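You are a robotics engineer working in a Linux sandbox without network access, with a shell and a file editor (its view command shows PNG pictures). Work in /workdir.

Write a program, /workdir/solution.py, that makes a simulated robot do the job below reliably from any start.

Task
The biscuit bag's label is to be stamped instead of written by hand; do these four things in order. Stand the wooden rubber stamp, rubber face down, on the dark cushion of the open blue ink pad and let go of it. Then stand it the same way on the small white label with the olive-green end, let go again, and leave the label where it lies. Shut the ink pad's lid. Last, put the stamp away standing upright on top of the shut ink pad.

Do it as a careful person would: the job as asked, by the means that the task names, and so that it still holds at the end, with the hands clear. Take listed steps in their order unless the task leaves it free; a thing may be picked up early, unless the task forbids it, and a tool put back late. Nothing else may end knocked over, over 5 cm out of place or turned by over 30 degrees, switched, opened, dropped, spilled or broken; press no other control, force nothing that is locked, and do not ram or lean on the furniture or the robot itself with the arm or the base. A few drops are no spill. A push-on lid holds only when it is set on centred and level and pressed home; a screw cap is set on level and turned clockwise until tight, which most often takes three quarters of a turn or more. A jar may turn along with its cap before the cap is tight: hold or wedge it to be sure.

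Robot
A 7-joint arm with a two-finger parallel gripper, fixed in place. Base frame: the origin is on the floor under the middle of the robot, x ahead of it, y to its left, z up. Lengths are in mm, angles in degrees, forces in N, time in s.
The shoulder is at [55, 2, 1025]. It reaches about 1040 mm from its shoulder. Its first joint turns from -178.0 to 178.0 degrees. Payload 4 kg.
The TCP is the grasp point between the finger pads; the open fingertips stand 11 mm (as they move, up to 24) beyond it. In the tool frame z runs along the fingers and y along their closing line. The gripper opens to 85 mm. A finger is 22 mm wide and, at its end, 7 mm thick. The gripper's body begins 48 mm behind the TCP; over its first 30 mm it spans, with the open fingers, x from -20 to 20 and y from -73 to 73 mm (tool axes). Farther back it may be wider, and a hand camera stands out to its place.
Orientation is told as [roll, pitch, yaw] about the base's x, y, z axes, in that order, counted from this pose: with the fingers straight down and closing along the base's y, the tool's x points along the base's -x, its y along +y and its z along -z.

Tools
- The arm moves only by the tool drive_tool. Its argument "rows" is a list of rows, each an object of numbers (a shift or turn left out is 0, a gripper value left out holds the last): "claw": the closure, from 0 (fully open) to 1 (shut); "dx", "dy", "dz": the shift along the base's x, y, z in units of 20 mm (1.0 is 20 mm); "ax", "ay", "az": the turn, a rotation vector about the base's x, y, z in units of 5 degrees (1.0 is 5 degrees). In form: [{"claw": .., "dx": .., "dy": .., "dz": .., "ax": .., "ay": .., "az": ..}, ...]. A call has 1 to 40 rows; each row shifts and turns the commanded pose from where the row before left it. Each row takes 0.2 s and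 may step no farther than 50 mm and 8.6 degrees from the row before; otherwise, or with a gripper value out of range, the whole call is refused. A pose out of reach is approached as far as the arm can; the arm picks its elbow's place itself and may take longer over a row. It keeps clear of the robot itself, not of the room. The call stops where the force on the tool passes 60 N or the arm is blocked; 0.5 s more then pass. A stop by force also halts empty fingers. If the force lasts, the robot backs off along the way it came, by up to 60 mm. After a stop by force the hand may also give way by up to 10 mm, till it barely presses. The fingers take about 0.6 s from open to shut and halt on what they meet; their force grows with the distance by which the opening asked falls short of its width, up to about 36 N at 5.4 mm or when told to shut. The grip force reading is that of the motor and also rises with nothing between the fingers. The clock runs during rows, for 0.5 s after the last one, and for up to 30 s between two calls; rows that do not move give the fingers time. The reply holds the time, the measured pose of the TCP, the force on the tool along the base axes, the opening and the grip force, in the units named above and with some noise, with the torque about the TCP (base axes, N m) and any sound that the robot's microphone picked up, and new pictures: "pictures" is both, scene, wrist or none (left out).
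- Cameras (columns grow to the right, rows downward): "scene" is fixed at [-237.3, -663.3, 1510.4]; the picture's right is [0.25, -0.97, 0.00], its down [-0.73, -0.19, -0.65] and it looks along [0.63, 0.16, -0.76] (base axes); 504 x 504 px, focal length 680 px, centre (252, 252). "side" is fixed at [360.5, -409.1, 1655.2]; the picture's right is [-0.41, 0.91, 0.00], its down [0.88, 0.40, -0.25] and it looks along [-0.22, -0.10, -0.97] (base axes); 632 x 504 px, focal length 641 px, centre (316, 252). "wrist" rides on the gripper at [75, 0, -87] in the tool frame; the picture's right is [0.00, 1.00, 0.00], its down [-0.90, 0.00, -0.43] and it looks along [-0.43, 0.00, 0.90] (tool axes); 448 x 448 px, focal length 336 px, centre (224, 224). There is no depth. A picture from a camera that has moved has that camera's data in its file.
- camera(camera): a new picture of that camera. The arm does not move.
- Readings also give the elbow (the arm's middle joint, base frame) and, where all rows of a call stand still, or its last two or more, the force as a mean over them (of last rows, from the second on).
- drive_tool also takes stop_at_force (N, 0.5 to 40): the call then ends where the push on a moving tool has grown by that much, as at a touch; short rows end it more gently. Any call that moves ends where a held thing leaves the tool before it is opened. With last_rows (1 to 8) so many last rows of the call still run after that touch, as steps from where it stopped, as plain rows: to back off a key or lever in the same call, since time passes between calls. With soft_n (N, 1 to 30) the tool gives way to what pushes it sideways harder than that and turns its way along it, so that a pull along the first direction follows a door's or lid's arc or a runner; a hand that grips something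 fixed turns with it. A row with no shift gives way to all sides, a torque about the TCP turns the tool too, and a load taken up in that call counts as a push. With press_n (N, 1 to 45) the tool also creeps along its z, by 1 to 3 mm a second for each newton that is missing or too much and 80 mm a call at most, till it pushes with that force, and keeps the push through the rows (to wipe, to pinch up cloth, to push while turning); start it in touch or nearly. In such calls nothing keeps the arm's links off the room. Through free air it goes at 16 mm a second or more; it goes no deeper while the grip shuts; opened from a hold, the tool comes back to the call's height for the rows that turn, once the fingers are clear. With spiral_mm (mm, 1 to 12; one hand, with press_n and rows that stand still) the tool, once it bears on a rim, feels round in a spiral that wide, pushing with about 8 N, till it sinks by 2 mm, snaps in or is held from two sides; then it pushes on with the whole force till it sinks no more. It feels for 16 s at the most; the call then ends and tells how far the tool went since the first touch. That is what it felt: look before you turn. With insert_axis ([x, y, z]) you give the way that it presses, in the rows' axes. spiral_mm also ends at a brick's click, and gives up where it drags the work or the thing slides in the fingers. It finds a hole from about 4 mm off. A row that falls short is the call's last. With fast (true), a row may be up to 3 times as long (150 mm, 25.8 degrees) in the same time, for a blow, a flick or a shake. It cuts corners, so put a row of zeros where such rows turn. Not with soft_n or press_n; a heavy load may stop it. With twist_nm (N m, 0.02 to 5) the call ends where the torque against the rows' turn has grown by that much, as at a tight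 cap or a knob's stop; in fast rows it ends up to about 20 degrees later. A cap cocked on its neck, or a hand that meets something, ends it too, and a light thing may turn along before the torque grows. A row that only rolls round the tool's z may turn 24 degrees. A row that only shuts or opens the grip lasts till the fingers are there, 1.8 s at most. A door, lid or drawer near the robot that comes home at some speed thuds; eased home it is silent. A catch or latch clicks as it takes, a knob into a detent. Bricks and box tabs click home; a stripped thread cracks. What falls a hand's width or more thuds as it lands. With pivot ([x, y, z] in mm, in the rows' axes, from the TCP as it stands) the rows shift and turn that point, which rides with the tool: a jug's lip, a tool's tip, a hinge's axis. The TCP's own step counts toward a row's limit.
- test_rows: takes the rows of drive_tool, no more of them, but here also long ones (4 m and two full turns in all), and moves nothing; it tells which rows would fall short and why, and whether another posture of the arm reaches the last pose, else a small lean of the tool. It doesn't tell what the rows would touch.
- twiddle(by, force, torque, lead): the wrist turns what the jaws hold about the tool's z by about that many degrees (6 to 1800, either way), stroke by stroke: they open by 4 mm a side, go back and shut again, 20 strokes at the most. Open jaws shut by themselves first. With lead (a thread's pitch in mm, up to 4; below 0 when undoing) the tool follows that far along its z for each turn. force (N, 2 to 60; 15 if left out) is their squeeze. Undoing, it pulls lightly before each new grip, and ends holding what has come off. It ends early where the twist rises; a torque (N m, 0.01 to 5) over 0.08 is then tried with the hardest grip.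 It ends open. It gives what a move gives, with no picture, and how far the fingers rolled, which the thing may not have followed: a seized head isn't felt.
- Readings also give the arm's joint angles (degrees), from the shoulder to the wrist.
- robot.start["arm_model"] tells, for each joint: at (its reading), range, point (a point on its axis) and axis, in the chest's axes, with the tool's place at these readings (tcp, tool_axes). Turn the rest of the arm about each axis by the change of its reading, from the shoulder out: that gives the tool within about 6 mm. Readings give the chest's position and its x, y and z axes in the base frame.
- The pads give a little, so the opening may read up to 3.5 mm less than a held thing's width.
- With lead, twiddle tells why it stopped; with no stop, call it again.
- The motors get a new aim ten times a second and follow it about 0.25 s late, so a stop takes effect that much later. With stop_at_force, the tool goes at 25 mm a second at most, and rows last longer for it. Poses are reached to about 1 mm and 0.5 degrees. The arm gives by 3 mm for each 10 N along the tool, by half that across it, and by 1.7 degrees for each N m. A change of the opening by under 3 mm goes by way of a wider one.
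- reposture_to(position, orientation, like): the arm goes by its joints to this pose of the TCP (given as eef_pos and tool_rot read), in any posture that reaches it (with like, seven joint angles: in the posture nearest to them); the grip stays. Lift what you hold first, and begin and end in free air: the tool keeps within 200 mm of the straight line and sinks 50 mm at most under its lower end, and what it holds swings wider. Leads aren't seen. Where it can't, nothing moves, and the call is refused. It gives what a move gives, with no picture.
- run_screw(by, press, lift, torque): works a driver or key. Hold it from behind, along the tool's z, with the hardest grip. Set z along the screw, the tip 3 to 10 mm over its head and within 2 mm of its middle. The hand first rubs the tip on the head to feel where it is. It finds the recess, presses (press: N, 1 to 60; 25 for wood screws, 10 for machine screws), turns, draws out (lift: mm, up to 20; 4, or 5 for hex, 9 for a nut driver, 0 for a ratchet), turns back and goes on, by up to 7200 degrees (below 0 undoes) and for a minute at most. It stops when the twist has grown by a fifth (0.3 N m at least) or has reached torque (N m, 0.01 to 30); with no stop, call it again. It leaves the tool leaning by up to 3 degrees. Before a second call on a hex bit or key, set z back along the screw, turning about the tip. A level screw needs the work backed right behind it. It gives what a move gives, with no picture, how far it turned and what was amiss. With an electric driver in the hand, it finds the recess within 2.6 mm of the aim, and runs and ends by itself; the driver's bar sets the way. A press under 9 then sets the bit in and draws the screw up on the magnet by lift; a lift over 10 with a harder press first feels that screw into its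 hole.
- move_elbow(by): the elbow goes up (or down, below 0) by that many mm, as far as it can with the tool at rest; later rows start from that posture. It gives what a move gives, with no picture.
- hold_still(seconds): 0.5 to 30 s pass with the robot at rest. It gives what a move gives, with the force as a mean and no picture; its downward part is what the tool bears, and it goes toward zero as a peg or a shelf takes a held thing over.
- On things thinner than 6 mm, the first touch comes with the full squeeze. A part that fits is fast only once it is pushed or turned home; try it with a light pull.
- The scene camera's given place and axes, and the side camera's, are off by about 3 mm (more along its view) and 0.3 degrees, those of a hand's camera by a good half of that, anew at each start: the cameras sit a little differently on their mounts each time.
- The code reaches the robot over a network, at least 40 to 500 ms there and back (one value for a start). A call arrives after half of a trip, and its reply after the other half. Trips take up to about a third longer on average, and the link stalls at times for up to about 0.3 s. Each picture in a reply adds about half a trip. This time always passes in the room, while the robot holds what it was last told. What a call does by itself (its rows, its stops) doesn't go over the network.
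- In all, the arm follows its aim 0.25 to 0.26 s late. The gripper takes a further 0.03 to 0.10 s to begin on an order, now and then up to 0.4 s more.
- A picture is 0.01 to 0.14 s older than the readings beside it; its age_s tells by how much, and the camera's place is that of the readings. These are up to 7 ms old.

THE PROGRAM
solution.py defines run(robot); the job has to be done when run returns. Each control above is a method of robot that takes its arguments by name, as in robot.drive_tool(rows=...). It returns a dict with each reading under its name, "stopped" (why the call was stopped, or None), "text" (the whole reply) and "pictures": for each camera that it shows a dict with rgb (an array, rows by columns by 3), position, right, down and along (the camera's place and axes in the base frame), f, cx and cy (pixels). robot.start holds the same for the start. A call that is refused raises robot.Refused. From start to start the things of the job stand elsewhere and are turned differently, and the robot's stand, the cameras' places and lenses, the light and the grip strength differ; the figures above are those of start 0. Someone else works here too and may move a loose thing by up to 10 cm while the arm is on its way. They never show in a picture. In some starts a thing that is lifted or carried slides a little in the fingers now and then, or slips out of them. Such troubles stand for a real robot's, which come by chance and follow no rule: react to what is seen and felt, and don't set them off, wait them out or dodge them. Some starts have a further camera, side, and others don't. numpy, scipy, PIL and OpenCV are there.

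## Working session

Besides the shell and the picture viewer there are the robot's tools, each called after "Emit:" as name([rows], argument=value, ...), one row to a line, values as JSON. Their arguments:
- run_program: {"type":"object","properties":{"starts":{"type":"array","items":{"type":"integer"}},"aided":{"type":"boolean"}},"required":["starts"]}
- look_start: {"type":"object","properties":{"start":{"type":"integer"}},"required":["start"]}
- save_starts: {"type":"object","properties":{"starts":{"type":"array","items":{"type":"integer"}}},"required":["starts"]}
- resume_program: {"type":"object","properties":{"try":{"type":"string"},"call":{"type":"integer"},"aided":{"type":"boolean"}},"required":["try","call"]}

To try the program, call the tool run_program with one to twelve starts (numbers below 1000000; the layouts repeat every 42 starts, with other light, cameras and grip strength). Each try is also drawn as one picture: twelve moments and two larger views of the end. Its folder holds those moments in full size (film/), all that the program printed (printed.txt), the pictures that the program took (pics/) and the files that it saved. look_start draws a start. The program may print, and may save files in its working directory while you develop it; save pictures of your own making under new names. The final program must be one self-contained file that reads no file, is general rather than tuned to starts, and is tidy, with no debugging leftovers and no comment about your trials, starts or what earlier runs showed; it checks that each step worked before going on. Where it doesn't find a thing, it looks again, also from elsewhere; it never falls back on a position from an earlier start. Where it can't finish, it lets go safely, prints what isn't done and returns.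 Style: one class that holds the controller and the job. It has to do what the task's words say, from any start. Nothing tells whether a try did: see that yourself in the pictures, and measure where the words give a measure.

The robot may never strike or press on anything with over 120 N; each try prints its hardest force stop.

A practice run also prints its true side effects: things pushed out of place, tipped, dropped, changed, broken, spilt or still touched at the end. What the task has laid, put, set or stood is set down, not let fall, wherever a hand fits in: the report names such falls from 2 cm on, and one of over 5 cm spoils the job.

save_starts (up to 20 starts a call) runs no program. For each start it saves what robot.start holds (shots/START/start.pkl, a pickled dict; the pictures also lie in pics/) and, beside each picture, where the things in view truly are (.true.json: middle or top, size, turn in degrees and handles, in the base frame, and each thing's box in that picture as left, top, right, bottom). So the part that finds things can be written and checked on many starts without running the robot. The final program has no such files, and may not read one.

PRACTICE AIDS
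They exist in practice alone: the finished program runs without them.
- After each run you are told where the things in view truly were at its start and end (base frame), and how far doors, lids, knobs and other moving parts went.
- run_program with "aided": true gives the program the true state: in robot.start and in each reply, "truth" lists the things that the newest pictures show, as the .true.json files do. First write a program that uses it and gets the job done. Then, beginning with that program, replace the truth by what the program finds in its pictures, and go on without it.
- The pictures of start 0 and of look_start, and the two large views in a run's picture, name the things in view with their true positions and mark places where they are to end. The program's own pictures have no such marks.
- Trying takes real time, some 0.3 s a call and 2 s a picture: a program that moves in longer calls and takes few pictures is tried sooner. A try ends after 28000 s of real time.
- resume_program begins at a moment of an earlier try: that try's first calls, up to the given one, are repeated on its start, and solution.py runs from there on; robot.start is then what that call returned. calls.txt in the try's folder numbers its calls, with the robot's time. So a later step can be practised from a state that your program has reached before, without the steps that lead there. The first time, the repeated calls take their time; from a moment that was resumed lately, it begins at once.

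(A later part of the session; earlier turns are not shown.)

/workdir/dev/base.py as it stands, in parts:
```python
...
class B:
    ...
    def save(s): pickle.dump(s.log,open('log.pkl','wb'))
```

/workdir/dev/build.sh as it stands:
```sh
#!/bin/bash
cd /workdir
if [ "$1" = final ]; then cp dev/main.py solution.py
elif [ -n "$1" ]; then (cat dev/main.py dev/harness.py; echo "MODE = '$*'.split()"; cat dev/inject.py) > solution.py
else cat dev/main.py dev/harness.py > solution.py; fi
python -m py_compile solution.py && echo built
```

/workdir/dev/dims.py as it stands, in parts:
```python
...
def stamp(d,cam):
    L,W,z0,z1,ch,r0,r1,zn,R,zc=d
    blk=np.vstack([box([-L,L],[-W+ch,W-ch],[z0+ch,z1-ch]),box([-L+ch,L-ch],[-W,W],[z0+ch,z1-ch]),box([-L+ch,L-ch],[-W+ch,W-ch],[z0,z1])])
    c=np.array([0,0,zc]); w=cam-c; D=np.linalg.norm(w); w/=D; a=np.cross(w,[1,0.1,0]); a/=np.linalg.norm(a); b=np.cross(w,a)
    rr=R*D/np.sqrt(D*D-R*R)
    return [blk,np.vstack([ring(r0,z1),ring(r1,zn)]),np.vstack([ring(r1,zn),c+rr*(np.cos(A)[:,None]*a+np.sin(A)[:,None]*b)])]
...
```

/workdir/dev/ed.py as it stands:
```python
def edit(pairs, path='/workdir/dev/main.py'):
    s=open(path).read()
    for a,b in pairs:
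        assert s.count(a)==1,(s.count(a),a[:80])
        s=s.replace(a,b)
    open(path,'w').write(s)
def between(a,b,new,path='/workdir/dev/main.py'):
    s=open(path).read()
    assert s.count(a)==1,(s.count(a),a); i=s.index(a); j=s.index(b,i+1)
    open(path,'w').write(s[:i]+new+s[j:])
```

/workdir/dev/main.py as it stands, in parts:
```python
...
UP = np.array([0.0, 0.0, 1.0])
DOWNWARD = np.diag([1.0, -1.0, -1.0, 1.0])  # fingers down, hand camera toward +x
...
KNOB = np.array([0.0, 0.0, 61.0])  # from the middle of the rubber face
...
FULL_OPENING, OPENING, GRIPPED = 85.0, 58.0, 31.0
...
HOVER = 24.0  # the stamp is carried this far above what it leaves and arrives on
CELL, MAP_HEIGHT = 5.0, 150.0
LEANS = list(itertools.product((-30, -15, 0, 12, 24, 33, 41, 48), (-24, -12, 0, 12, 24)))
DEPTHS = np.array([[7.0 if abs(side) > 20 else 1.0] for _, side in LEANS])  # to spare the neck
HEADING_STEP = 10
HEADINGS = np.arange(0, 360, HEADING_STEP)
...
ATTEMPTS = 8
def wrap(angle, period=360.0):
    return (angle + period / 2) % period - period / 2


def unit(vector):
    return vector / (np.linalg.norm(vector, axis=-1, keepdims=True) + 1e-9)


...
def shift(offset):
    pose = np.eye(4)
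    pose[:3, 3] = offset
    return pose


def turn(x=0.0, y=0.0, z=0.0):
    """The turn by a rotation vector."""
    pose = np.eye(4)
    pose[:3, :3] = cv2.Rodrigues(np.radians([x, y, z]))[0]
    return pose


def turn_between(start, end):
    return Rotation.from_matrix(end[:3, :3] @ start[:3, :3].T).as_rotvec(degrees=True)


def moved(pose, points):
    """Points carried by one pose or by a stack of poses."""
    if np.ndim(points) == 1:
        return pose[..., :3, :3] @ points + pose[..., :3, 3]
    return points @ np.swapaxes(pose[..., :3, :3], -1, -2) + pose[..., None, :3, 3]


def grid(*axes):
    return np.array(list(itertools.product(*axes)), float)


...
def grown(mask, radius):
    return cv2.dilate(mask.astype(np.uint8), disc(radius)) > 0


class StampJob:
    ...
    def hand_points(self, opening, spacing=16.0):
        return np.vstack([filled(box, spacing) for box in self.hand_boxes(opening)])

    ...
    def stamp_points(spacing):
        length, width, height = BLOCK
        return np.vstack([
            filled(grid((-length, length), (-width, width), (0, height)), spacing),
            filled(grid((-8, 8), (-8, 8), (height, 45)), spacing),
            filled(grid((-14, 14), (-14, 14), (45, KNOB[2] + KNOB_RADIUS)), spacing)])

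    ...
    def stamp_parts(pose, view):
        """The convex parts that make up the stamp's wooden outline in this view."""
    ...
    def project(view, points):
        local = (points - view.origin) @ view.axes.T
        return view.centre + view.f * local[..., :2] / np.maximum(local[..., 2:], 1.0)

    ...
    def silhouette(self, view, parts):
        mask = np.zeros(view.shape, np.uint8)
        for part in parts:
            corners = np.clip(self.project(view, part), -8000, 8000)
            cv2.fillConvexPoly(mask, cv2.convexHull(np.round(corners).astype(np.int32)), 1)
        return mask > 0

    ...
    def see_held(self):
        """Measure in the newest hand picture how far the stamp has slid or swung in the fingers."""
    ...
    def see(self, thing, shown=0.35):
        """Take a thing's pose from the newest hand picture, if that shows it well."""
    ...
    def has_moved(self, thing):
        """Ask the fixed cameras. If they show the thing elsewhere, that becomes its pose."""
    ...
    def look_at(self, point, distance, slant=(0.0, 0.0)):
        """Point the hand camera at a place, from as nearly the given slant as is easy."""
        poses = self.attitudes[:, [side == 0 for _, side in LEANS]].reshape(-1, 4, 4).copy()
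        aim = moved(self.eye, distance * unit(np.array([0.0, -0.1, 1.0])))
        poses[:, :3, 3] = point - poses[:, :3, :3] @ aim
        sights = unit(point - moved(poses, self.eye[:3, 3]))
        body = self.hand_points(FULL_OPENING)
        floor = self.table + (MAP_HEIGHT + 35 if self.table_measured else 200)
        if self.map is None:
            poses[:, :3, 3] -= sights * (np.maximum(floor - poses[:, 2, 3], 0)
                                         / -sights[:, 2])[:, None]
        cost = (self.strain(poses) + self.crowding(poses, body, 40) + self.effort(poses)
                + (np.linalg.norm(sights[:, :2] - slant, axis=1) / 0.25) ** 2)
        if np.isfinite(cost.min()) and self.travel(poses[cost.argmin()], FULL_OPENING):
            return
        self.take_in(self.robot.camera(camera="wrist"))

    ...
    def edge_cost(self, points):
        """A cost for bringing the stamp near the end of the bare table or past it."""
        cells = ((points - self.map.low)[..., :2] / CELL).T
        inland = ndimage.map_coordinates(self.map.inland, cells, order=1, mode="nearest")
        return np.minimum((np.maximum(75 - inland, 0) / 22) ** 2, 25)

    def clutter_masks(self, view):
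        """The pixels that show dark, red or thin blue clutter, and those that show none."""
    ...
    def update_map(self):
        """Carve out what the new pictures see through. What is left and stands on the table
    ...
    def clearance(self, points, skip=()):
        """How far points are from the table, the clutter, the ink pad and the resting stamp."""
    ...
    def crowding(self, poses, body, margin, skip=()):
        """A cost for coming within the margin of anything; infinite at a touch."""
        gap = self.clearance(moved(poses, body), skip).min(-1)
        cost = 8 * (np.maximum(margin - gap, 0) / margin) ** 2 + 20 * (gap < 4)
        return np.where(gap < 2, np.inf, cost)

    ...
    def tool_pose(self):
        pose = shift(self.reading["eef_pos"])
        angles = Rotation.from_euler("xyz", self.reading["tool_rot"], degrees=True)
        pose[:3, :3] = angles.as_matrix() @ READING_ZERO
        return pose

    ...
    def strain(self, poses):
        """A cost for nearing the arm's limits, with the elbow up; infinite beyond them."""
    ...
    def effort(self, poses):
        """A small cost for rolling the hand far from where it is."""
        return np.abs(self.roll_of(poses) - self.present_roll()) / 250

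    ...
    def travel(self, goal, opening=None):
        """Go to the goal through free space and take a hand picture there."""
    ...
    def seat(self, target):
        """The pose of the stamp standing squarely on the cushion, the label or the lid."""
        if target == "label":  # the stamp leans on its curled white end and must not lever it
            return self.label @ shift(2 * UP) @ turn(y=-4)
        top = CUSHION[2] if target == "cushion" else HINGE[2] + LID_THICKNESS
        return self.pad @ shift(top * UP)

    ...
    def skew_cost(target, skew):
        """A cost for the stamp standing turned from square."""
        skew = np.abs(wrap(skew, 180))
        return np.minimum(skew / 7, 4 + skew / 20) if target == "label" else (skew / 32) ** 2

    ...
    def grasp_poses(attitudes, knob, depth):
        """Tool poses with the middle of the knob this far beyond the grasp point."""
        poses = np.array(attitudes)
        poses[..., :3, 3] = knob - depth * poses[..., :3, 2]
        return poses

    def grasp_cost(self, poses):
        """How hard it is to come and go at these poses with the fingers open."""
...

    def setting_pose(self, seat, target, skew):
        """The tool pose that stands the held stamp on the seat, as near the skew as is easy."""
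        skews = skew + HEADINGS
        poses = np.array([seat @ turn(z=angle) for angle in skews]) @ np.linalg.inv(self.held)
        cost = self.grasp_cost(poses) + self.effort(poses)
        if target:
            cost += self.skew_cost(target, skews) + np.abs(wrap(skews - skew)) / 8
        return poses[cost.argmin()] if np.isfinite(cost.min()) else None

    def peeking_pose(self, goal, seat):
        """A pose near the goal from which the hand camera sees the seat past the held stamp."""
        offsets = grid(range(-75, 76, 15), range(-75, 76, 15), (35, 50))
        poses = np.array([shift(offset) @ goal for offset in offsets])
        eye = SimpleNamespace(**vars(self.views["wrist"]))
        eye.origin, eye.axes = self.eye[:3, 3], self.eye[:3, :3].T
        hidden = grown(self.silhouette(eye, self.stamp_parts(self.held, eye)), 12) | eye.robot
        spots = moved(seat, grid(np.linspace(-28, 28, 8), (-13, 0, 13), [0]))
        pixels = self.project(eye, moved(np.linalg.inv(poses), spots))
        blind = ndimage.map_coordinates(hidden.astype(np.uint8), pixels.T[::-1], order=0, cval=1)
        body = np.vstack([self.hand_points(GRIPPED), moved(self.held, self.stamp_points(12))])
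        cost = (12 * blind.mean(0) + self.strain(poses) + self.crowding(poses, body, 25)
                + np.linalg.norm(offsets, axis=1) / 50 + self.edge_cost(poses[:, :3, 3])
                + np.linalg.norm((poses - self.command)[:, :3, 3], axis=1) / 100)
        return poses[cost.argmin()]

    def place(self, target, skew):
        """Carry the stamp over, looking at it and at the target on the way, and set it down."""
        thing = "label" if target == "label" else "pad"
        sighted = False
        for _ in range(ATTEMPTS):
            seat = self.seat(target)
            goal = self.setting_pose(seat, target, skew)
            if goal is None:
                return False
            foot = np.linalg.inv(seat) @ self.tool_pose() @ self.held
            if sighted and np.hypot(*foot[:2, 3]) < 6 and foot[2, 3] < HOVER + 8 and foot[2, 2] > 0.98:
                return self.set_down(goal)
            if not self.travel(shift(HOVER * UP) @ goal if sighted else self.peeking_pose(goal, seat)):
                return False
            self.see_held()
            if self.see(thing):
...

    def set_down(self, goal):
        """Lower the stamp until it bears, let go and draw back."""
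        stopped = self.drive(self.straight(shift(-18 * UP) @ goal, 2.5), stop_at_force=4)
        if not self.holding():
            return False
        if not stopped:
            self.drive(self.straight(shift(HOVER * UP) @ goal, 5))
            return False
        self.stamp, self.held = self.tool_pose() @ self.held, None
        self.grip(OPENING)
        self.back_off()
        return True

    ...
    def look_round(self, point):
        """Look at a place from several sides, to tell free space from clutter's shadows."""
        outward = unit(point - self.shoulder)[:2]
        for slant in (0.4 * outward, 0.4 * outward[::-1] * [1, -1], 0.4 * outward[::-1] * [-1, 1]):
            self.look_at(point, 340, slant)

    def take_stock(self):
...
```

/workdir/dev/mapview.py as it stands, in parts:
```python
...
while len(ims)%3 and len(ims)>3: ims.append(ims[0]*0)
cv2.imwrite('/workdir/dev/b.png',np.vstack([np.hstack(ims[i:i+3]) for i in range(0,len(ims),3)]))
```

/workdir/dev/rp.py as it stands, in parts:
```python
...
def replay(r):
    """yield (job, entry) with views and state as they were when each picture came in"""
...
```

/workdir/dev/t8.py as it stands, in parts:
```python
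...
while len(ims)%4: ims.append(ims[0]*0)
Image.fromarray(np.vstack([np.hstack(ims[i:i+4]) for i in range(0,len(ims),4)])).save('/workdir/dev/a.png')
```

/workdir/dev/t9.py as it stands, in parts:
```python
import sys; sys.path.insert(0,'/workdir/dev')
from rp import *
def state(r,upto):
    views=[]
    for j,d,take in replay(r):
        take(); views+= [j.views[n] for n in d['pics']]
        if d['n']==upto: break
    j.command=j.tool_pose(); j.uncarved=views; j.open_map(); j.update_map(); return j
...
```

Emit:
run_program(starts=[69,153,237], aided=true)

```text
start 69: the program ran to its end; ended at 308 s after 91 calls; force stops 0; side effects: none; picture: runs/016_start69/film.png
truly, at the start (base frame, mm): rubber stamp middle [146.0, -538.0, 789.0], turned 123.0 degrees; ink pad middle [289.0, -581.0, 757.0], turned 171.0 degrees; sticky label middle [161.0, -793.0, 752.0], turned 172.0 degrees; ink pad lid middle [280.0, -638.0, 788.0], turned to 115.1 degrees (shut 0.0, open 180.0); tongs middle [690.0, -300.0, 765.0], turned -129.0 degrees; kitchen scale tare button middle [659.0, -533.0, 769.0], slid to -0.0 (shut 0.0, open 2.0); blue marker pen middle [258.0, -727.0, 822.0], turned -102.0 degrees
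truly, at the end (base frame, mm): rubber stamp middle [289.0, -577.0, 805.0], turned 164.0 degrees; ink pad middle [289.0, -577.0, 757.0], turned 174.0 degrees; sticky label middle [161.0, -793.0, 752.0], turned 172.0 degrees; ink pad lid middle [289.0, -577.0, 765.0], turned to -0.0 degrees (shut 0.0, open 180.0); blue marker pen middle [258.0, -727.0, 822.0], turned -102.0 degrees; mesh pen holder middle [219.0, -728.0, 796.0], turned -131.0 degrees; blue marker cap middle [247.0, -738.0, 768.0], turned -102.0 degrees; backing paper middle [161.0, -793.0, 750.0], turned 172.0 degrees
truly, parts that move: ink pad lid turns from 0 (shut) to 180 (open) degrees: 115.1 at the start, -0 to 115.4 on the way, -0 at the end; kitchen scale tare button slides from 0 (shut) to 2 (open) mm: -0 at the start, -0 to -0 on the way, -0 at the end
Done: find the ink pad, the label and the stamp.
Done: stand the stamp on the cushion.
Done: stand the stamp on the label.
Done: shut the lid.
Done: stand the stamp on the shut ink pad.

start 153: the program ran to its end; ended at 519 s after 170 calls; force stops 0; side effects: none; picture: runs/016_start153/film.png
truly, at the start (base frame, mm): rubber stamp middle [146.0, -538.0, 789.0], turned 123.0 degrees; ink pad middle [288.0, -581.0, 757.0], turned 171.0 degrees; sticky label middle [161.0, -793.0, 752.0], turned 172.0 degrees; ink pad lid middle [280.0, -638.0, 788.0], turned to 115.1 degrees (shut 0.0, open 180.0); blue marker pen middle [257.0, -727.0, 822.0], turned -102.0 degrees; mesh pen holder middle [219.0, -728.0, 796.0], turned -131.0 degrees; blue marker cap middle [246.0, -739.0, 768.0], turned -102.0 degrees; backing paper middle [161.0, -793.0, 750.0], turned 172.0 degrees
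truly, at the end (base frame, mm): rubber stamp middle [279.0, -584.0, 803.0], turned 170.0 degrees; ink pad middle [289.0, -581.0, 757.0], turned 171.0 degrees; sticky label middle [161.0, -793.0, 752.0], turned 172.0 degrees; ink pad lid middle [280.0, -638.0, 788.0], turned to 115.7 degrees (shut 0.0, open 180.0); blue marker pen middle [257.0, -727.0, 822.0], turned -102.0 degrees; mesh pen holder middle [219.0, -728.0, 796.0], turned -131.0 degrees; backing paper middle [161.0, -793.0, 750.0], turned 172.0 degrees; blue marker cap middle [246.0, -739.0, 768.0], turned -102.0 degrees; pillow biscuit middle [-102.0, -866.0, 767.0], turned -22.0 degrees; chocolate tart middle [-91.0, -873.0, 756.0], turned -117.0 degrees; pillow biscuit middle [-112.0, -857.0, 755.0], turned -29.0 degrees; pillow biscuit middle [-120.0, -840.0, 755.0], turned -114.0 degrees; pillow biscuit middle [-77.0, -908.0, 755.0], turned -97.0 degrees; biscuit bag middle [-65.0, -924.0, 755.0]; pillow biscuit middle [-121.0, -877.0, 765.0], turned -13.0 degrees; pillow biscuit middle [-94.0, -902.0, 755.0], turned -47.0 degrees
truly, parts that move: ink pad lid turns from 0 (shut) to 180 (open) degrees: 115.1 at the start, 115.1 to 115.7 on the way, 115.7 at the end; kitchen scale tare button slides from 0 (shut) to 2 (open) mm: -0 at the start, -0 to -0 on the way, -0 at the end
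Done: find the ink pad, the label and the stamp.
Done: stand the stamp on the cushion.
Stopped: the stamp would not stand on the label. Not done: stand the stamp on the label; shut the lid; stand the stamp on the shut ink pad.

start 237: the program ran to its end; ended at 477 s after 169 calls; force stops 0; side effects: none; picture: runs/016_start237/film.png
truly, at the start (base frame, mm): rubber stamp middle [146.0, -538.0, 789.0], turned 123.0 degrees; ink pad middle [289.0, -581.0, 757.0], turned 171.0 degrees; sticky label middle [161.0, -793.0, 752.0], turned 172.0 degrees; ink pad lid middle [280.0, -638.0, 788.0], turned to 115.1 degrees (shut 0.0, open 180.0); blue marker pen middle [258.0, -727.0, 822.0], turned -102.0 degrees; mesh pen holder middle [219.0, -728.0, 796.0], turned -131.0 degrees; blue marker cap middle [247.0, -738.0, 768.0], turned -102.0 degrees
truly, at the end (base frame, mm): rubber stamp middle [282.0, -582.0, 803.0], turned 161.0 degrees; ink pad middle [289.0, -581.0, 757.0], turned 171.0 degrees; sticky label middle [161.0, -793.0, 752.0], turned 172.0 degrees; ink pad lid middle [280.0, -638.0, 788.0], turned to 115.7 degrees (shut 0.0, open 180.0); blue marker pen middle [258.0, -727.0, 822.0], turned -102.0 degrees; mesh pen holder middle [219.0, -728.0, 796.0], turned -131.0 degrees; blue marker cap middle [247.0, -738.0, 768.0], turned -102.0 degrees; backing paper middle [161.0, -793.0, 750.0], turned 172.0 degrees; chocolate tart middle [-90.0, -873.0, 756.0], turned -117.0 degrees; pillow biscuit middle [-102.0, -866.0, 767.0], turned -22.0 degrees; pillow biscuit middle [-77.0, -908.0, 755.0], turned -97.0 degrees; biscuit bag middle [-64.0, -924.0, 755.0]; pillow biscuit middle [-111.0, -857.0, 755.0], turned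 -29.0 degrees; pillow biscuit middle [-120.0, -841.0, 755.0], turned -114.0 degrees; pillow biscuit middle [-94.0, -903.0, 755.0], turned -47.0 degrees; pillow biscuit middle [-121.0, -877.0, 765.0], turned -13.0 degrees
truly, parts that move: ink pad lid turns from 0 (shut) to 180 (open) degrees: 115.1 at the start, 115.1 to 115.7 on the way, 115.7 at the end; kitchen scale tare button slides from 0 (shut) to 2 (open) mm: -0 at the start, -0 to -0 on the way, -0 at the end
Done: find the ink pad, the label and the stamp.
Done: stand the stamp on the cushion.
Stopped: the stamp would not stand on the label. Not done: stand the stamp on the label; shut the lid; stand the stamp on the shut ink pad.
```

```bash
cd /workdir; cut -c1-230 runs/016_start237/log.txt | grep -v "spot\|loose" | sed -n 48,130p
```

```text
  67.9 p16  >transfer label
  67.9 p16   >plan_transfer label
  67.9 p16   <plan_transfer {'attitude': [[-0.7, 0.59, -0.41], [0.31, -0.26, -0.91]], 'depth': array([7.]), 'skew': np.int64(180)} 2.3s
  67.9 p16   >pick
  73.4 p17    drive n=9 op=58.0  -> [ 266.6 -564.8  888.1] z[ 0.31 -0.26 -0.91] roll -54 off 0.6/0.2 w=58.1 g=0.0 F=[0.6, 0.7, -0.1] j=[-87, 37, -16, 91, -8, 33, -48] 
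  73.4 p17    see stamp True [ 287.2 -582.2  765.6] yaw -8.8 tilt 0.3 ERR [-2.  -1.1  1.6] -0.8 truetilt 0 
  77.1 p18    drive n=10 op=None {'stop_at_force': 6} -> [ 284.8 -580.   832.3] z[ 0.31 -0.26 -0.91] roll -55 off 0.7/0.2 w=58.1 g=0.0 F=[-0.5, -0.3, -0.2] j=[-85, 44, -16, 90, -5, 27, -50] 
  77.1 p18    see stamp True [ 287.  -581.5  765.5] yaw -7.8 tilt 0.4 ERR [-1.7 -0.5  1.5] 0.2 truetilt 0 
  78.3 p18    drive n=1 op=None {'stop_at_force': 6} -> [ 284.8 -580.   832.5] z[ 0.31 -0.26 -0.91] roll -55 off 1.2/0.2 w=58.1 g=0.0 F=[0.1, 0.2, -0.1] j=[-85, 44, -16, 90, -5, 27, -50] 
  79.7 p18    drive n=2 op=38.0  -> [ 284.7 -580.   832.5] z[ 0.31 -0.26 -0.91] roll -55 off 1.3/0.3 w=38.3 g=0.1 F=[-0.5, -0.3, 0.4] j=[-86, 45, -17, 90, -5, 27, -50] 
  81.0 p18    drive n=2 op=0  -> [ 285.  -580.3  835.2] z[ 0.31 -0.26 -0.91] roll -55 off 1.6/0.4 w=31.1 g=42.4 F=[-0.4, 0.5, 2.9] j=[-86, 44, -16, 90, -5, 27, -50] 
  82.8 p19    drive n=5 op=None  -> [ 285.5 -580.8  857.3] z[ 0.31 -0.26 -0.91] roll -55 off 1.0/0.3 w=30.4 g=42.0 F=[0.0, 0.0, -1.5] j=[-86, 42, -16, 89, -5, 30, -50] 
  82.8 p19    held True [ 291.8 -586.2  788.4] yaw -8.3 tilt 4.7 ERR [-2.1 -0.7  1.3] -0.3 truetilt 5 knob [-1.   0.1  8.8]
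  82.8 p19   <pick True 1.0s
  82.8 p19   >place label 180
  89.6 p20    drive n=25 op=None  -> [ 102.1 -718.9  857.1] z[ 0.07 -0.3  -0.95] roll -72 off 1.0/0.2 w=30.4 g=41.4 F=[0.2, 0.6, -1.1] j=[-87, 53, 2, 60, -7, 50, -67] 
  89.6 p20    held True [  99.8 -721.7  787.6] yaw -38.7 tilt 3.8 ERR [-1.6 -0.5  0.5] -0.7 truetilt 2 knob [-1.2 -0.2  9.1]
  89.6 p20    see label True [ 158.3 -794.1  751.6] yaw 172.0 tilt 0.0 ERR [-2.7 -1.1  1.6] 0.0 truetilt 0 
  93.4 p21    drive n=11 op=None  -> [ 161.1 -792.4  846.7] z[ 0.07 -0.29 -0.96] roll -76 off 0.6/0.3 w=30.4 g=42.0 F=[-0.1, 0.0, -0.6] j=[-83, 70, 4, 25, -7, 68, -73] 
  93.4 p21    held True [ 159.5 -794.7  776.9] yaw -38.7 tilt 3.3 ERR [-1.3 -0.7  0.9] -0.7 truetilt 2 knob [-1.3 -0.1  9.3]
  93.4 p21    see label False  
  93.4 p21    >has_moved label
  93.4 p23    <has_moved False 0.3s
  93.4 p23   <place False 2.5s
  93.4 p23   >put_down
 102.1 p24    drive n=32 op=None  -> [ 285.2 -579.4  858.7] z[ 0.17 -0.27 -0.95] roll -78 off 1.0/0.3 w=30.0 g=41.6 F=[-0.1, -0.6, -0.4] j=[-72, 41, -1, 86, -6, 35, -73] 
 102.1 p24    held True [ 288.1 -582.   793. ] yaw -28.9 tilt 1.7 ERR [-1.5 -1.  -0. ] 1.1 truetilt 3 knob [-1.2 -0.3  5.1]
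 104.7 p25    drive n=6 op=None  -> [ 286.  -581.5  855.1] z[ 0.19 -0.22 -0.96] roll -66 off 0.8/0.3 w=30.0 g=41.7 F=[-1.1, -0.3, -0.1] j=[-75, 43, -5, 83, -5, 39, -62] 
 104.7 p25    held True [ 287.5 -582.2  789.4] yaw -18.7 tilt 0.5 ERR [-2.3 -0.9  0.4] 0.3 truetilt 1 knob [-1.1  0.   4.9]
 104.7 p25    >set_down
 108.3 p25     drive n=17 op=None {'stop_at_force': 4} -> [ 286.4 -581.4  830.7] z[ 0.19 -0.21 -0.96] roll -66 off 17.3/0.3 w=30.0 g=41.8 F=[-0.4, -1.4, 1.5] j=[-75, 45, -5, 84, -5, 36, -62] STOP in row 13: the force on the tool c
 109.8 p25     drive n=2 op=58.0  -> [ 286.4 -581.4  830.7] z[ 0.19 -0.21 -0.96] roll -66 off 0.0/0.0 w=58.3 g=0.0 F=[0.1, 0.1, 0.6] j=[-75, 45, -5, 84, -5, 36, -62] 
 111.8 p26     drive n=6 op=None  -> [ 274.1 -568.   887.9] z[ 0.19 -0.21 -0.96] roll -65 off 1.3/0.0 w=58.3 g=0.0 F=[-0.2, 0.5, 0.2] j=[-76, 39, -4, 84, -6, 42, -61] 
 111.8 p26    <set_down True 0.1s
 111.8 p26   >find stamp
 119.3 p29    drive n=10 op=85.0  -> [ 312.9 -535.8  933. ] z[-0.2  -0.35 -0.91] roll -67 off 1.0/0.4 w=84.9 g=0.2 F=[0.3, 0.9, 0.2] j=[-48, 37, 10, 81, 19, 53, -75] 
 119.3 p29    see stamp True [ 287.6 -581.4  765.7] yaw 161.1 tilt 1.6 ERR [-2.5 -1.5  1.7] 0.1 truetilt 0 
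 119.3 p29   >find label
 125.4 p32    drive n=13 op=85.0  -> [ 187.9 -745.5  918.7] z[-0.2  -0.35 -0.91] roll -47 off 1.3/0.4 w=84.9 g=0.0 F=[-0.4, 0.6, -0.3] j=[-71, 57, 7, 42, 12, 64, -50] 
 125.4 p32    see label True [ 159.1 -795.4  751.6] yaw 172.0 tilt 0.0 ERR [-1.9 -2.4  1.6] -0.0 truetilt 0 
 125.4 p32  <transfer False 14.9s
 125.4 p32  >transfer label
 125.4 p32   >plan_transfer label
 125.4 p32   <plan_transfer {'attitude': [[-0.59, 0.7, -0.41], [0.26, -0.31, -0.91]], 'depth': array([7.]), 'skew': np.int64(0)} 3.7s
 125.4 p32   >pick
 133.1 p33    drive n=13 op=58.0  -> [ 269.2 -562.4  889. ] z[ 0.26 -0.32 -0.91] roll -66 off 1.3/0.3 w=58.6 g=0.1 F=[0.6, 0.9, 0.0] j=[-80, 35, -8, 95, -10, 29, -57] 
 133.1 p33    see stamp True [ 286.9 -582.2  765.7] yaw 160.1 tilt 0.3 ERR [-3.1 -1.   1.7] -0.9 truetilt 0 
 136.7 p34    drive n=10 op=None {'stop_at_force': 6} -> [ 284.1 -579.2  832.5] z[ 0.27 -0.31 -0.91] roll -67 off 1.2/0.5 w=58.6 g=0.2 F=[-0.5, 0.0, 0.4] j=[-80, 42, -9, 93, -9, 22, -58] 
 136.7 p34    see stamp True [ 286.9 -581.5  765.5] yaw -18.6 tilt 0.2 ERR [-2.9 -0.6  1.5] 0.4 truetilt 0 
 138.1 p34    drive n=1 op=None {'stop_at_force': 6} -> [ 285.4 -579.5  832.9] z[ 0.27 -0.32 -0.91] roll -67 off 1.2/0.5 w=58.6 g=0.0 F=[-0.3, 0.4, 0.2] j=[-79, 42, -9, 93, -9, 23, -58] 
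 139.4 p34    drive n=2 op=38.0  -> [ 285.3 -579.5  832.9] z[ 0.27 -0.32 -0.91] roll -67 off 1.3/0.5 w=38.2 g=0.0 F=[-0.2, 0.3, 0.2] j=[-79, 42, -9, 93, -9, 23, -58] 
 140.8 p34    drive n=2 op=0  -> [ 285.4 -580.3  835.4] z[ 0.27 -0.32 -0.91] roll -67 off 2.1/0.4 w=31.1 g=41.6 F=[0.8, 0.0, 3.7] j=[-79, 42, -9, 93, -9, 23, -58] 
 142.6 p35    drive n=5 op=None  -> [ 285.3 -579.6  857. ] z[ 0.27 -0.32 -0.91] roll -67 off 1.2/0.5 w=30.4 g=41.7 F=[0.8, 0.2, -0.7] j=[-79, 40, -9, 92, -10, 26, -58] 
 142.6 p35    held True [ 291.2 -587.2  788.3] yaw -19.3 tilt 5.1 ERR [-2.7 -1.3  1.1] -0.3 truetilt 6 knob [-0.3 -0.5  9. ]
 142.6 p35   <pick True 1.5s
 142.6 p35   >place label 0
 149.9 p36    drive n=25 op=None  -> [ 101.6 -717.2  856.7] z[ 0.07 -0.3  -0.95] roll -70 off 2.0/0.5 w=29.9 g=41.4 F=[-0.4, 0.3, -0.2] j=[-87, 53, 3, 61, -8, 49, -65] 
 149.9 p36    held True [  99.3 -722.3  786.9] yaw -40.7 tilt 4.5 ERR [-2.2 -0.6  0.8] 0.3 truetilt 3 knob [-1.  -0.   9.4]
 149.9 p36    see label True [ 157.9 -793.8  751.6] yaw 172.1 tilt 0.0 ERR [-3.1 -0.8  1.6] 0.1 truetilt 0 
 149.9 p36   <place False 2.0s
 149.9 p36   >put_down
 156.8 p37    drive n=24 op=None  -> [ 284.5 -581.5  859.6] z[ 0.19 -0.21 -0.96] roll -75 off 0.4/0.3 w=29.9 g=42.0 F=[1.2, -0.4, -0.4] j=[-74, 43, -2, 82, -8, 41, -69] 
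 156.8 p37    held True [ 287.1 -580.7  790.5] yaw -27.7 tilt 1.8 ERR [-2.4  0.1  1.4] 1.3 truetilt 3 knob [-0.7  0.5  8.4]
 156.8 p37    >set_down
 160.2 p37     drive n=18 op=None {'stop_at_force': 4} -> [ 283.7 -581.8  835.2] z[ 0.19 -0.21 -0.96] roll -76 off 18.4/0.8 w=29.9 g=41.9 F=[-0.1, 0.1, 0.8] j=[-74, 45, -2, 83, -8, 38, -69] STOP in row 12: the force on the tool ch
 161.6 p37     drive n=2 op=58.0  -> [ 283.7 -581.8  835.2] z[ 0.19 -0.21 -0.96] roll -76 off 0.0/0.0 w=58.5 g=0.0 F=[1.0, -0.4, -0.3] j=[-74, 45, -2, 83, -8, 38, -69] 
 163.5 p38     drive n=6 op=None  -> [ 272.2 -569.5  893. ] z[ 0.19 -0.21 -0.96] roll -75 off 0.4/0.0 w=58.5 g=0.1 F=[-0.7, -0.9, -0.1] j=[-74, 38, -1, 83, -9, 44, -69] 
 163.5 p38    <set_down True 0.1s
 163.5 p38   >find stamp
 169.6 p41    drive n=10 op=85.0  -> [ 320.1 -539.6  932.5] z[-0.26 -0.32 -0.91] roll -78 off 0.7/0.4 w=85.4 g=0.1 F=[0.3, 1.2, 0.2] j=[-45, 40, 14, 75, 17, 60, -83] 
 169.6 p41    see stamp True [ 285.7 -581.6  765.7] yaw 151.5 tilt 1.4 ERR [-2.8 -0.5  1.7] -0.5 truetilt 0 
 169.6 p41   >find label
 174.8 p44    drive n=13 op=85.0  -> [ 189.3 -745.1  919.2] z[-0.21 -0.36 -0.91] roll -48 off 0.5/0.4 w=85.4 g=0.0 F=[0.7, 0.7, -0.3] j=[-71, 57, 8, 43, 12, 64, -50] 
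 174.8 p44    see label True [ 158.5 -794.9  751.6] yaw 171.9 tilt 0.0 ERR [-2.5 -1.9  1.6] -0.1 truetilt 0 
 174.8 p44  <transfer False 13.4s
 174.8 p44  >transfer label
 174.8 p44   >plan_transfer label
 174.8 p44   <plan_transfer {'attitude': [[-0.46, 0.79, -0.41], [0.2, -0.35, -0.91]], 'depth': array([7.]), 'skew': np.int64(0)} 1.6s
 174.8 p44   >pick
 180.3 p45    drive n=14 op=58.0  -> [ 271.6 -558.4  887.5] z[ 0.2  -0.36 -0.91] roll -79 off 1.1/0.4 w=58.3 g=0.1 F=[0.4, -0.7, 0.6] j=[-72, 34, -1, 97, -8, 26, -72] 
 180.3 p45    see stamp True [ 284.8 -582.2  765.7] yaw 150.6 tilt 0.2 ERR [-3.1 -0.   1.7] -1.4 truetilt 0 
 184.0 p46    drive n=10 op=None {'stop_at_force': 6} -> [ 283.5 -578.5  831.9] z[ 0.2  -0.35 -0.91] roll -80 off 1.5/0.4 w=58.3 g=0.1 F=[0.4, 0.1, -0.4] j=[-72, 41, -1, 95, -10, 21, -71] 
 184.0 p46    see stamp True [ 285.2 -581.4  765.5] yaw 151.6 tilt 0.3 ERR [-3.   0.4  1.5] -0.4 truetilt 0 
```

```bash
cd /workdir; cat > dev/t10.py <<'E'
import sys; sys.path.insert(0,'/workdir/dev')
from t9 import *
r,n=sys.argv[1],int(sys.argv[2])
j=state(r,n)
H=shift((219,-728,750))@turn(z=-131)
ims=[]
for z in (20,50,80,95,110,130):
    xs=np.arange(60,380,1.); ys=np.arange(-880,-560,1.)
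    P=grid(xs,ys,[750+z]); g=j.clearance(P,('stamp','table','pad')).reshape(len(xs),len(ys))
    im=np.dstack([np.clip(g*6,0,255)]*3).astype(np.uint8); im[g<4]=(120,60,60); im[g<2]=(255,0,0)
    c=moved(H,np.array([[-40,-40,0],[-40,40,0],[40,40,0],[40,-40,0.]]))
    cv2.polylines(im,[np.round(np.c_[c[:,1]+880,c[:,0]-60]).astype(np.int32)],True,(0,255,0))
    cv2.circle(im,(-793+880,161-60),5,(0,0,255),-1); cv2.putText(im,str(z),(5,20),0,.6,(0,0,255),2)
    ims.append(im)
a=np.vstack([np.hstack(ims[:3]),np.hstack(ims[3:])])
Image.fromarray(a).save('/workdir/dev/a.png')
ims=[]
for jj,d,take in replay(r):
    take()
    if d['n'] in (3,5,6,7,9,10):
        v=jj.views['wrist']; odd,plain=jj.clutter_masks(v); im=(255*(d['pics']['wrist']['rgb']/255)**0.65).astype(np.uint8)
        cs=cv2.findContours(odd.astype(np.uint8),cv2.RETR_LIST,cv2.CHAIN_APPROX_NONE)[0]; cv2.drawContours(im,cs,-1,(255,0,0),1)
        ims.append(im)
    if d['n']>=10: break
Image.fromarray(np.vstack([np.hstack(ims[:3]),np.hstack(ims[3:])])).save('/workdir/dev/b.png')
E
python dev/t10.py runs/016_start237 16
```

```text
(no output)
```

View /workdir/dev/a.png

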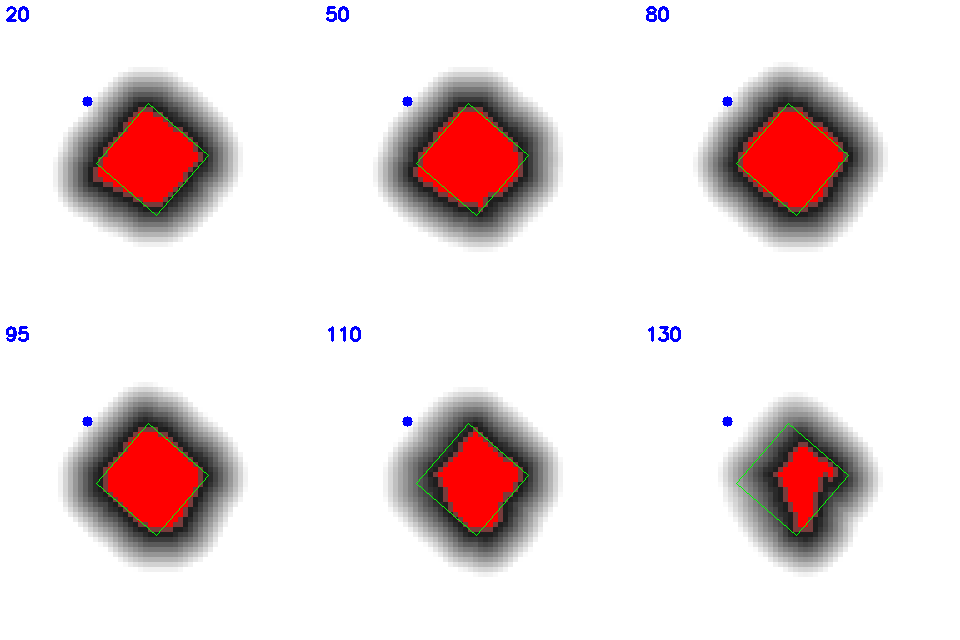

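View /workdir/dev/b.png

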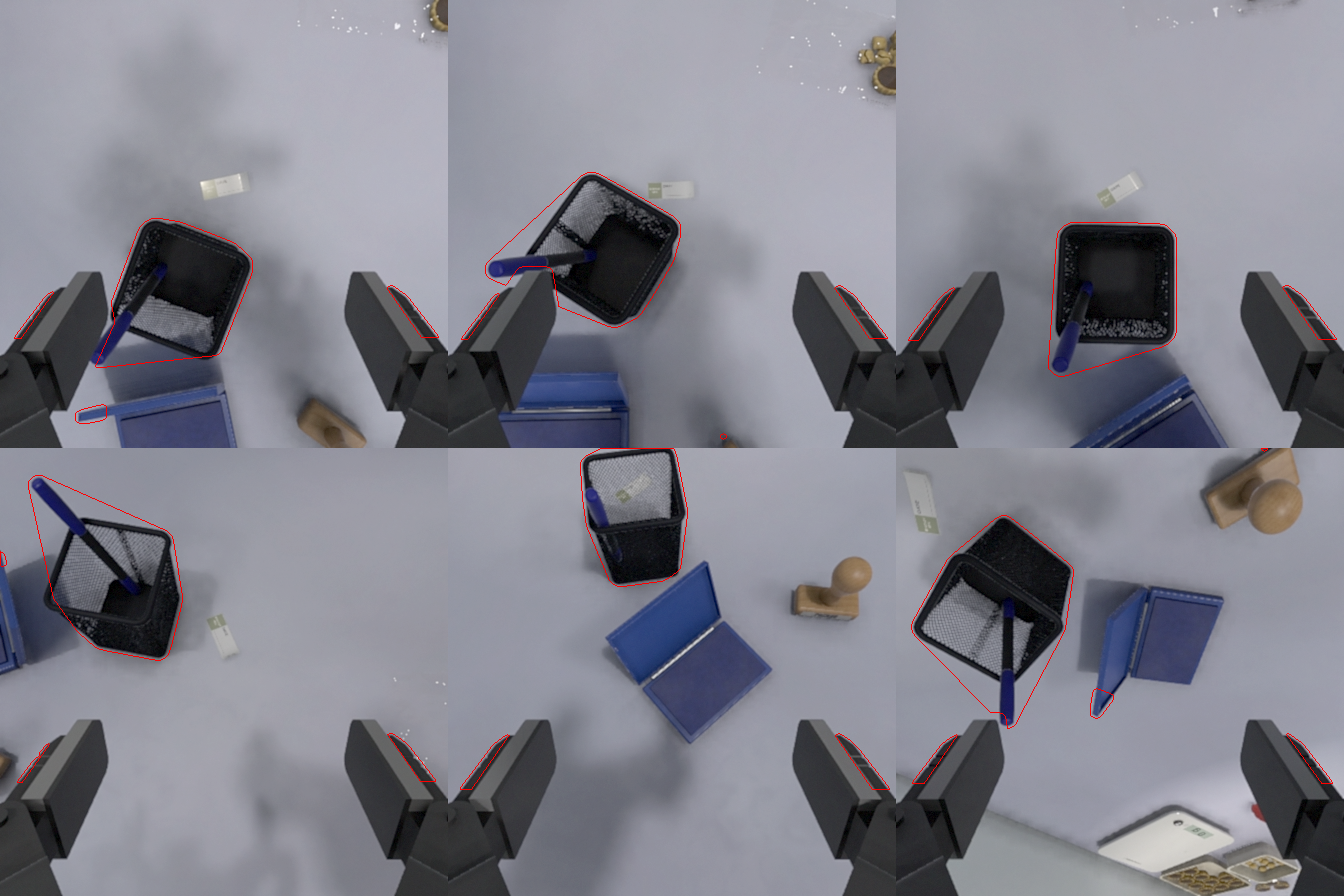

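```bash
cd /workdir; cat > dev/t11.py <<'E'
import sys,copy; sys.path.insert(0,'/workdir/dev')
from t9 import *
H=shift((219,-728,750))@turn(z=-131)
obj=np.vstack([moved(H,grid((-40,40),(-40,40),(92,))),moved(H,grid((-36,36),(-36,36),(0,))),[[295,-718,887]],[[290,-710,884]],[[290,-726,884]]])
def pose_for(j,point,distance,slant,allside):
    poses=(j.attitudes if allside else j.attitudes[:, [s == 0 for _, s in LEANS]]).reshape(-1,4,4).copy()
    aim = moved(j.eye, distance * unit(np.array([0.0, -0.1, 1.0])))
    poses[:, :3, 3] = point - poses[:, :3, :3] @ aim
    sights = unit(point - moved(poses, j.eye[:3, 3]))
    body = j.hand_points(FULL_OPENING)
    cost = (j.strain(poses) + j.crowding(poses, body, 40) + j.effort(poses)+ (np.linalg.norm(sights[:, :2] - slant, axis=1) / 0.25) ** 2)
    i=cost.argmin(); return poses[i],sights[i],cost[i]
def carve(j,pose):
    v=SimpleNamespace(**vars(j.views['wrist'])); e=pose@j.eye; v.origin=e[:3,3]; v.axes=e[:3,:3].T
    m=grown(j.silhouette(v,[obj]),4)
    j.clutter_masks=lambda view:(m&~v.robot,~m&~v.robot)
    j.uncarved=[v]; j.update_map(); del j.clutter_masks
def rate(j):
    body=j.hand_points(OPENING); out=[]
    for side,depth in ((0,1),(12,1),(-12,1),(18,6),(-18,6)):
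        A=np.array([turn(z=h)@turn(x=side,y=-p)@DOWNWARD for h in HEADINGS for p in (-30,-15,0,12,24,33,41,48)])
        P=j.grasp_poses(A,moved(j.seat('label'),KNOB),depth)
        st=np.maximum(j.strain(P),j.strain(shift(48*UP)@P)); P=P[st<6]
        g=j.clearance(moved(P,body),('stamp','table')).min(-1)
        out.append(f"{side}: {g.max():.0f} ({(g>=4).sum()}) c{j.grasp_cost(P).min():.0f}")
    return ' | '.join(out)
for r in ('runs/016_start237','runs/016_start153'):
  for name,h,dist,slants in (('old',0,340,[(.4,0),(0,.4),(0,-.4)]),('a',0,340,[(.6,0),(.2,.65),(.2,-.65)]),('b',60,300,[(.6,0),(.2,.7),(.2,-.7)]),('c',70,280,[(.0,0),(.3,.8),(.3,-.8)]),('d',70,300,[(.8,0),(.3,.8),(.3,-.8)])):
    j=state(r,4); p=j.label[:3,3]+h*UP; o=unit((p-j.shoulder)[:2]); s=o[::-1]*[1,-1]; got=[]
    for a,b in slants:
        pose,sight,c=pose_for(j,p,dist,a*o+b*s,name!='old'); carve(j,pose); got.append((round(sight[:2]@o,2),round(sight[:2]@s,2),round(c,1),int(pose[2,3]-750)))
    print(name,rate(j),np.array(got).tolist())
E
sed -i 's/(-24, -12, 0, 12, 24)/(-18, -10, 0, 10, 18)/; s/7.0 if abs(side) > 20/6.0 if abs(side) > 15/' dev/main.py; python dev/t11.py
```

```text
Traceback (most recent call last):
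  File "/workdir/dev/t11.py", line 29, in <module>
    j=state(r,4); p=j.label[:3,3]+h*UP; o=unit((p-j.shoulder)[:2]); s=o[::-1]*[1,-1]; got=[]
  File "/workdir/dev/t9.py", line 8, in state
    j.command=j.tool_pose(); j.uncarved=views; j.open_map(); j.update_map(); return j
                                               ~~~~~~~~~~^^
  File "<string>", line 661, in open_map
TypeError: 'NoneType' object is not subscriptable
```

```bash
cd /workdir; sed -i 's/j=state(r,4)/j=state(r,5)/' dev/t11.py; python dev/t11.py
```

```text
old 0: 0 (0) cinf | 12: 0 (0) cinf | -12: 0 (0) cinf | 18: 0 (0) cinf | -18: 5 (2) c8 [[0.35, 0.11, 0.4, 201.0], [0.15, 0.17, 1.4, 216.0], [0.22, -0.29, 1.4, 201.0]]
a 0: 0 (0) cinf | 12: 0 (0) cinf | -12: 0 (0) cinf | 18: 9 (1) c6 | -18: 5 (2) c8 [[0.46, 0.05, 0.6, 190.0], [0.17, 0.43, 1.1, 191.0], [0.35, -0.72, 0.6, 171.0]]
b 0: 0 (0) cinf | 12: 0 (0) cinf | -12: 2 (0) c31 | 18: 9 (1) c6 | -18: 5 (2) c8 [[0.46, 0.05, 0.5, 215.0], [0.18, 0.52, 1.1, 201.0], [0.35, -0.72, 0.7, 207.0]]
c 0: 0 (0) cinf | 12: 0 (0) cinf | -12: 5 (1) c9 | 18: 15 (6) c4 | -18: 5 (2) c8 [[0.07, 0.02, 0.1, 238.0], [0.41, 0.68, 1.2, 205.0], [0.35, -0.72, 0.5, 205.0]]
d 0: 0 (0) cinf | 12: 0 (0) cinf | -12: 5 (1) c9 | 18: 15 (7) c4 | -18: 5 (2) c8 [[0.55, 0.04, 1.9, 211.0], [0.41, 0.68, 0.8, 217.0], [0.35, -0.72, 0.6, 217.0]]
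old 0: 0 (0) cinf | 12: 0 (0) cinf | -12: 0 (0) cinf | 18: 2 (0) c30 | -18: 5 (2) c8 [[0.34, 0.11, 0.4, 200.0], [0.15, 0.17, 1.4, 215.0], [0.22, -0.29, 1.4, 200.0]]
a 0: 0 (0) cinf | 12: 5 (1) c8 | -12: 2 (0) c30 | 18: 9 (5) c6 | -18: 5 (2) c8 [[0.46, 0.06, 0.6, 190.0], [0.3, 0.55, 0.9, 202.0], [0.35, -0.72, 0.6, 170.0]]
b 0: 0 (0) cinf | 12: 0 (0) cinf | -12: 0 (0) cinf | 18: 7 (1) c7 | -18: 5 (2) c8 [[0.46, 0.06, 0.5, 214.0], [0.18, 0.52, 1.1, 200.0], [0.35, -0.72, 0.7, 206.0]]
c 0: 0 (0) cinf | 12: 9 (2) c7 | -12: 5 (1) c9 | 18: 12 (6) c4 | -18: 5 (2) c8 [[0.07, 0.02, 0.1, 237.0], [0.41, 0.68, 1.0, 204.0], [0.35, -0.72, 0.5, 204.0]]
d 0: 0 (0) cinf | 12: 7 (2) c7 | -12: 5 (1) c9 | 18: 12 (6) c4 | -18: 5 (2) c8 [[0.55, 0.04, 1.9, 210.0], [0.41, 0.68, 0.8, 216.0], [0.35, -0.72, 0.6, 216.0]]
```

```bash
cd /workdir/dev; sed -i 's/(-18, -10, 0, 10, 18)/(-24, -12, 0, 12, 24)/; s/6.0 if abs(side) > 15/7.0 if abs(side) > 20/' main.py; python - <<'E'
from ed import *
edit([
("""        poses = self.attitudes[:, [side == 0 for _, side in LEANS]].reshape(-1, 4, 4).copy()
""","""        poses = self.attitudes[:, [abs(side) < 20 for _, side in LEANS]].reshape(-1, 4, 4).copy()
"""),
("""                + (np.linalg.norm(sights[:, :2] - slant, axis=1) / 0.25) ** 2)
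""","""                + (np.linalg.norm(sights[:, :2] - slant, axis=1) / 0.25) ** 2
                + 12 * poses[:, 2, 1] ** 2)
"""),
("""        for slant in (0.4 * outward, 0.4 * outward[::-1] * [1, -1], 0.4 * outward[::-1] * [-1, 1]):
            self.look_at(point, 340, slant)
""","""        aside = outward[::-1] * [1, -1]
        for slant in (0.3 * outward + 0.8 * aside, 0.5 * outward, 0.3 * outward - 0.8 * aside):
            self.look_at(np.append(point[:2], self.table + 70), 300, slant)
"""),
])
between("    def setting_pose(self","    def set_down(self",'''    def setting_pose(self, seat, target, skew):
        """The tool pose that stands the held stamp on the seat, as near the skew as is easy.
        In a tight place it may come down on an edge, from which it settles by itself."""
        options = grid(skew + HEADINGS, (0, -5, 5), (0, -5, 5))
        skews, tilts = options[:, 0], np.abs(options[:, 1:]).sum(1)
        poses = np.array([seat @ turn(z=angle) @ turn(x, y) for angle, x, y in options])
        poses = poses @ np.linalg.inv(self.held)
        cost = self.grasp_cost(poses) + self.effort(poses) + tilts / 1.5
        if target:
            cost += self.skew_cost(target, skews) + np.abs(wrap(skews - skew)) / 8
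        return poses[cost.argmin()] if np.isfinite(cost.min()) else None

    def peeking_pose(self, goal, seat, failed):
        """A pose near the goal from which the hand camera sees the seat past the held stamp."""
        offsets = grid(range(-75, 76, 15), range(-75, 76, 15), (35, 50))
        poses = np.array([shift(offset) @ goal for offset in offsets])
        eye = SimpleNamespace(**vars(self.views["wrist"]))
        eye.origin, eye.axes = self.eye[:3, 3], self.eye[:3, :3].T
        hidden = grown(self.silhouette(eye, self.stamp_parts(self.held, eye)), 12) | eye.robot
        spots = moved(seat, grid(np.linspace(-28, 28, 8), (-13, 0, 13), [0]))
        pixels = self.project(eye, moved(np.linalg.inv(poses), spots))
        blind = ndimage.map_coordinates(hidden.astype(np.uint8), pixels.T[::-1], order=0, cval=1)
        body = np.vstack([self.hand_points(GRIPPED), moved(self.held, self.stamp_points(12))])
        cost = (12 * blind.mean(0) + self.strain(poses) + self.crowding(poses, body, 25)
                + np.linalg.norm(offsets, axis=1) / 50 + self.edge_cost(poses[:, :3, 3])
                + np.linalg.norm((poses - self.command)[:, :3, 3], axis=1) / 100)
        for pose in failed:
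            cost += 20 * (np.linalg.norm((poses - pose)[:, :3, 3], axis=1) < 40)
        return poses[cost.argmin()]

    def place(self, target, skew):
        """Carry the stamp over, looking at it and at the target on the way, and set it down."""
        thing = "label" if target == "label" else "pad"
        sighted, failed = False, []
        for _ in range(ATTEMPTS):
            seat = self.seat(target)
            goal = self.setting_pose(seat, target, skew)
            if goal is None or len(failed) > 2:
                return False
            x, y, z = (np.linalg.inv(seat) @ self.tool_pose() @ self.held)[:3, 3]
            turned = np.linalg.norm(turn_between(self.command, goal))
            if sighted and np.hypot(x, y) < 6 and z < HOVER + 8 and turned < 12:
                return self.set_down(goal)
            stop = shift(HOVER * UP) @ goal if sighted else self.peeking_pose(goal, seat, failed)
            if not self.travel(stop):
                return False
            self.see_held()
            if self.see(thing):
                sighted = np.linalg.norm((self.seat(target) - seat)[:3, 3]) < 15
            elif self.has_moved(thing):
                sighted = False
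            elif not sighted:
                failed.append(stop)
        return False

''')
E
./build.sh
```

```text
built
```

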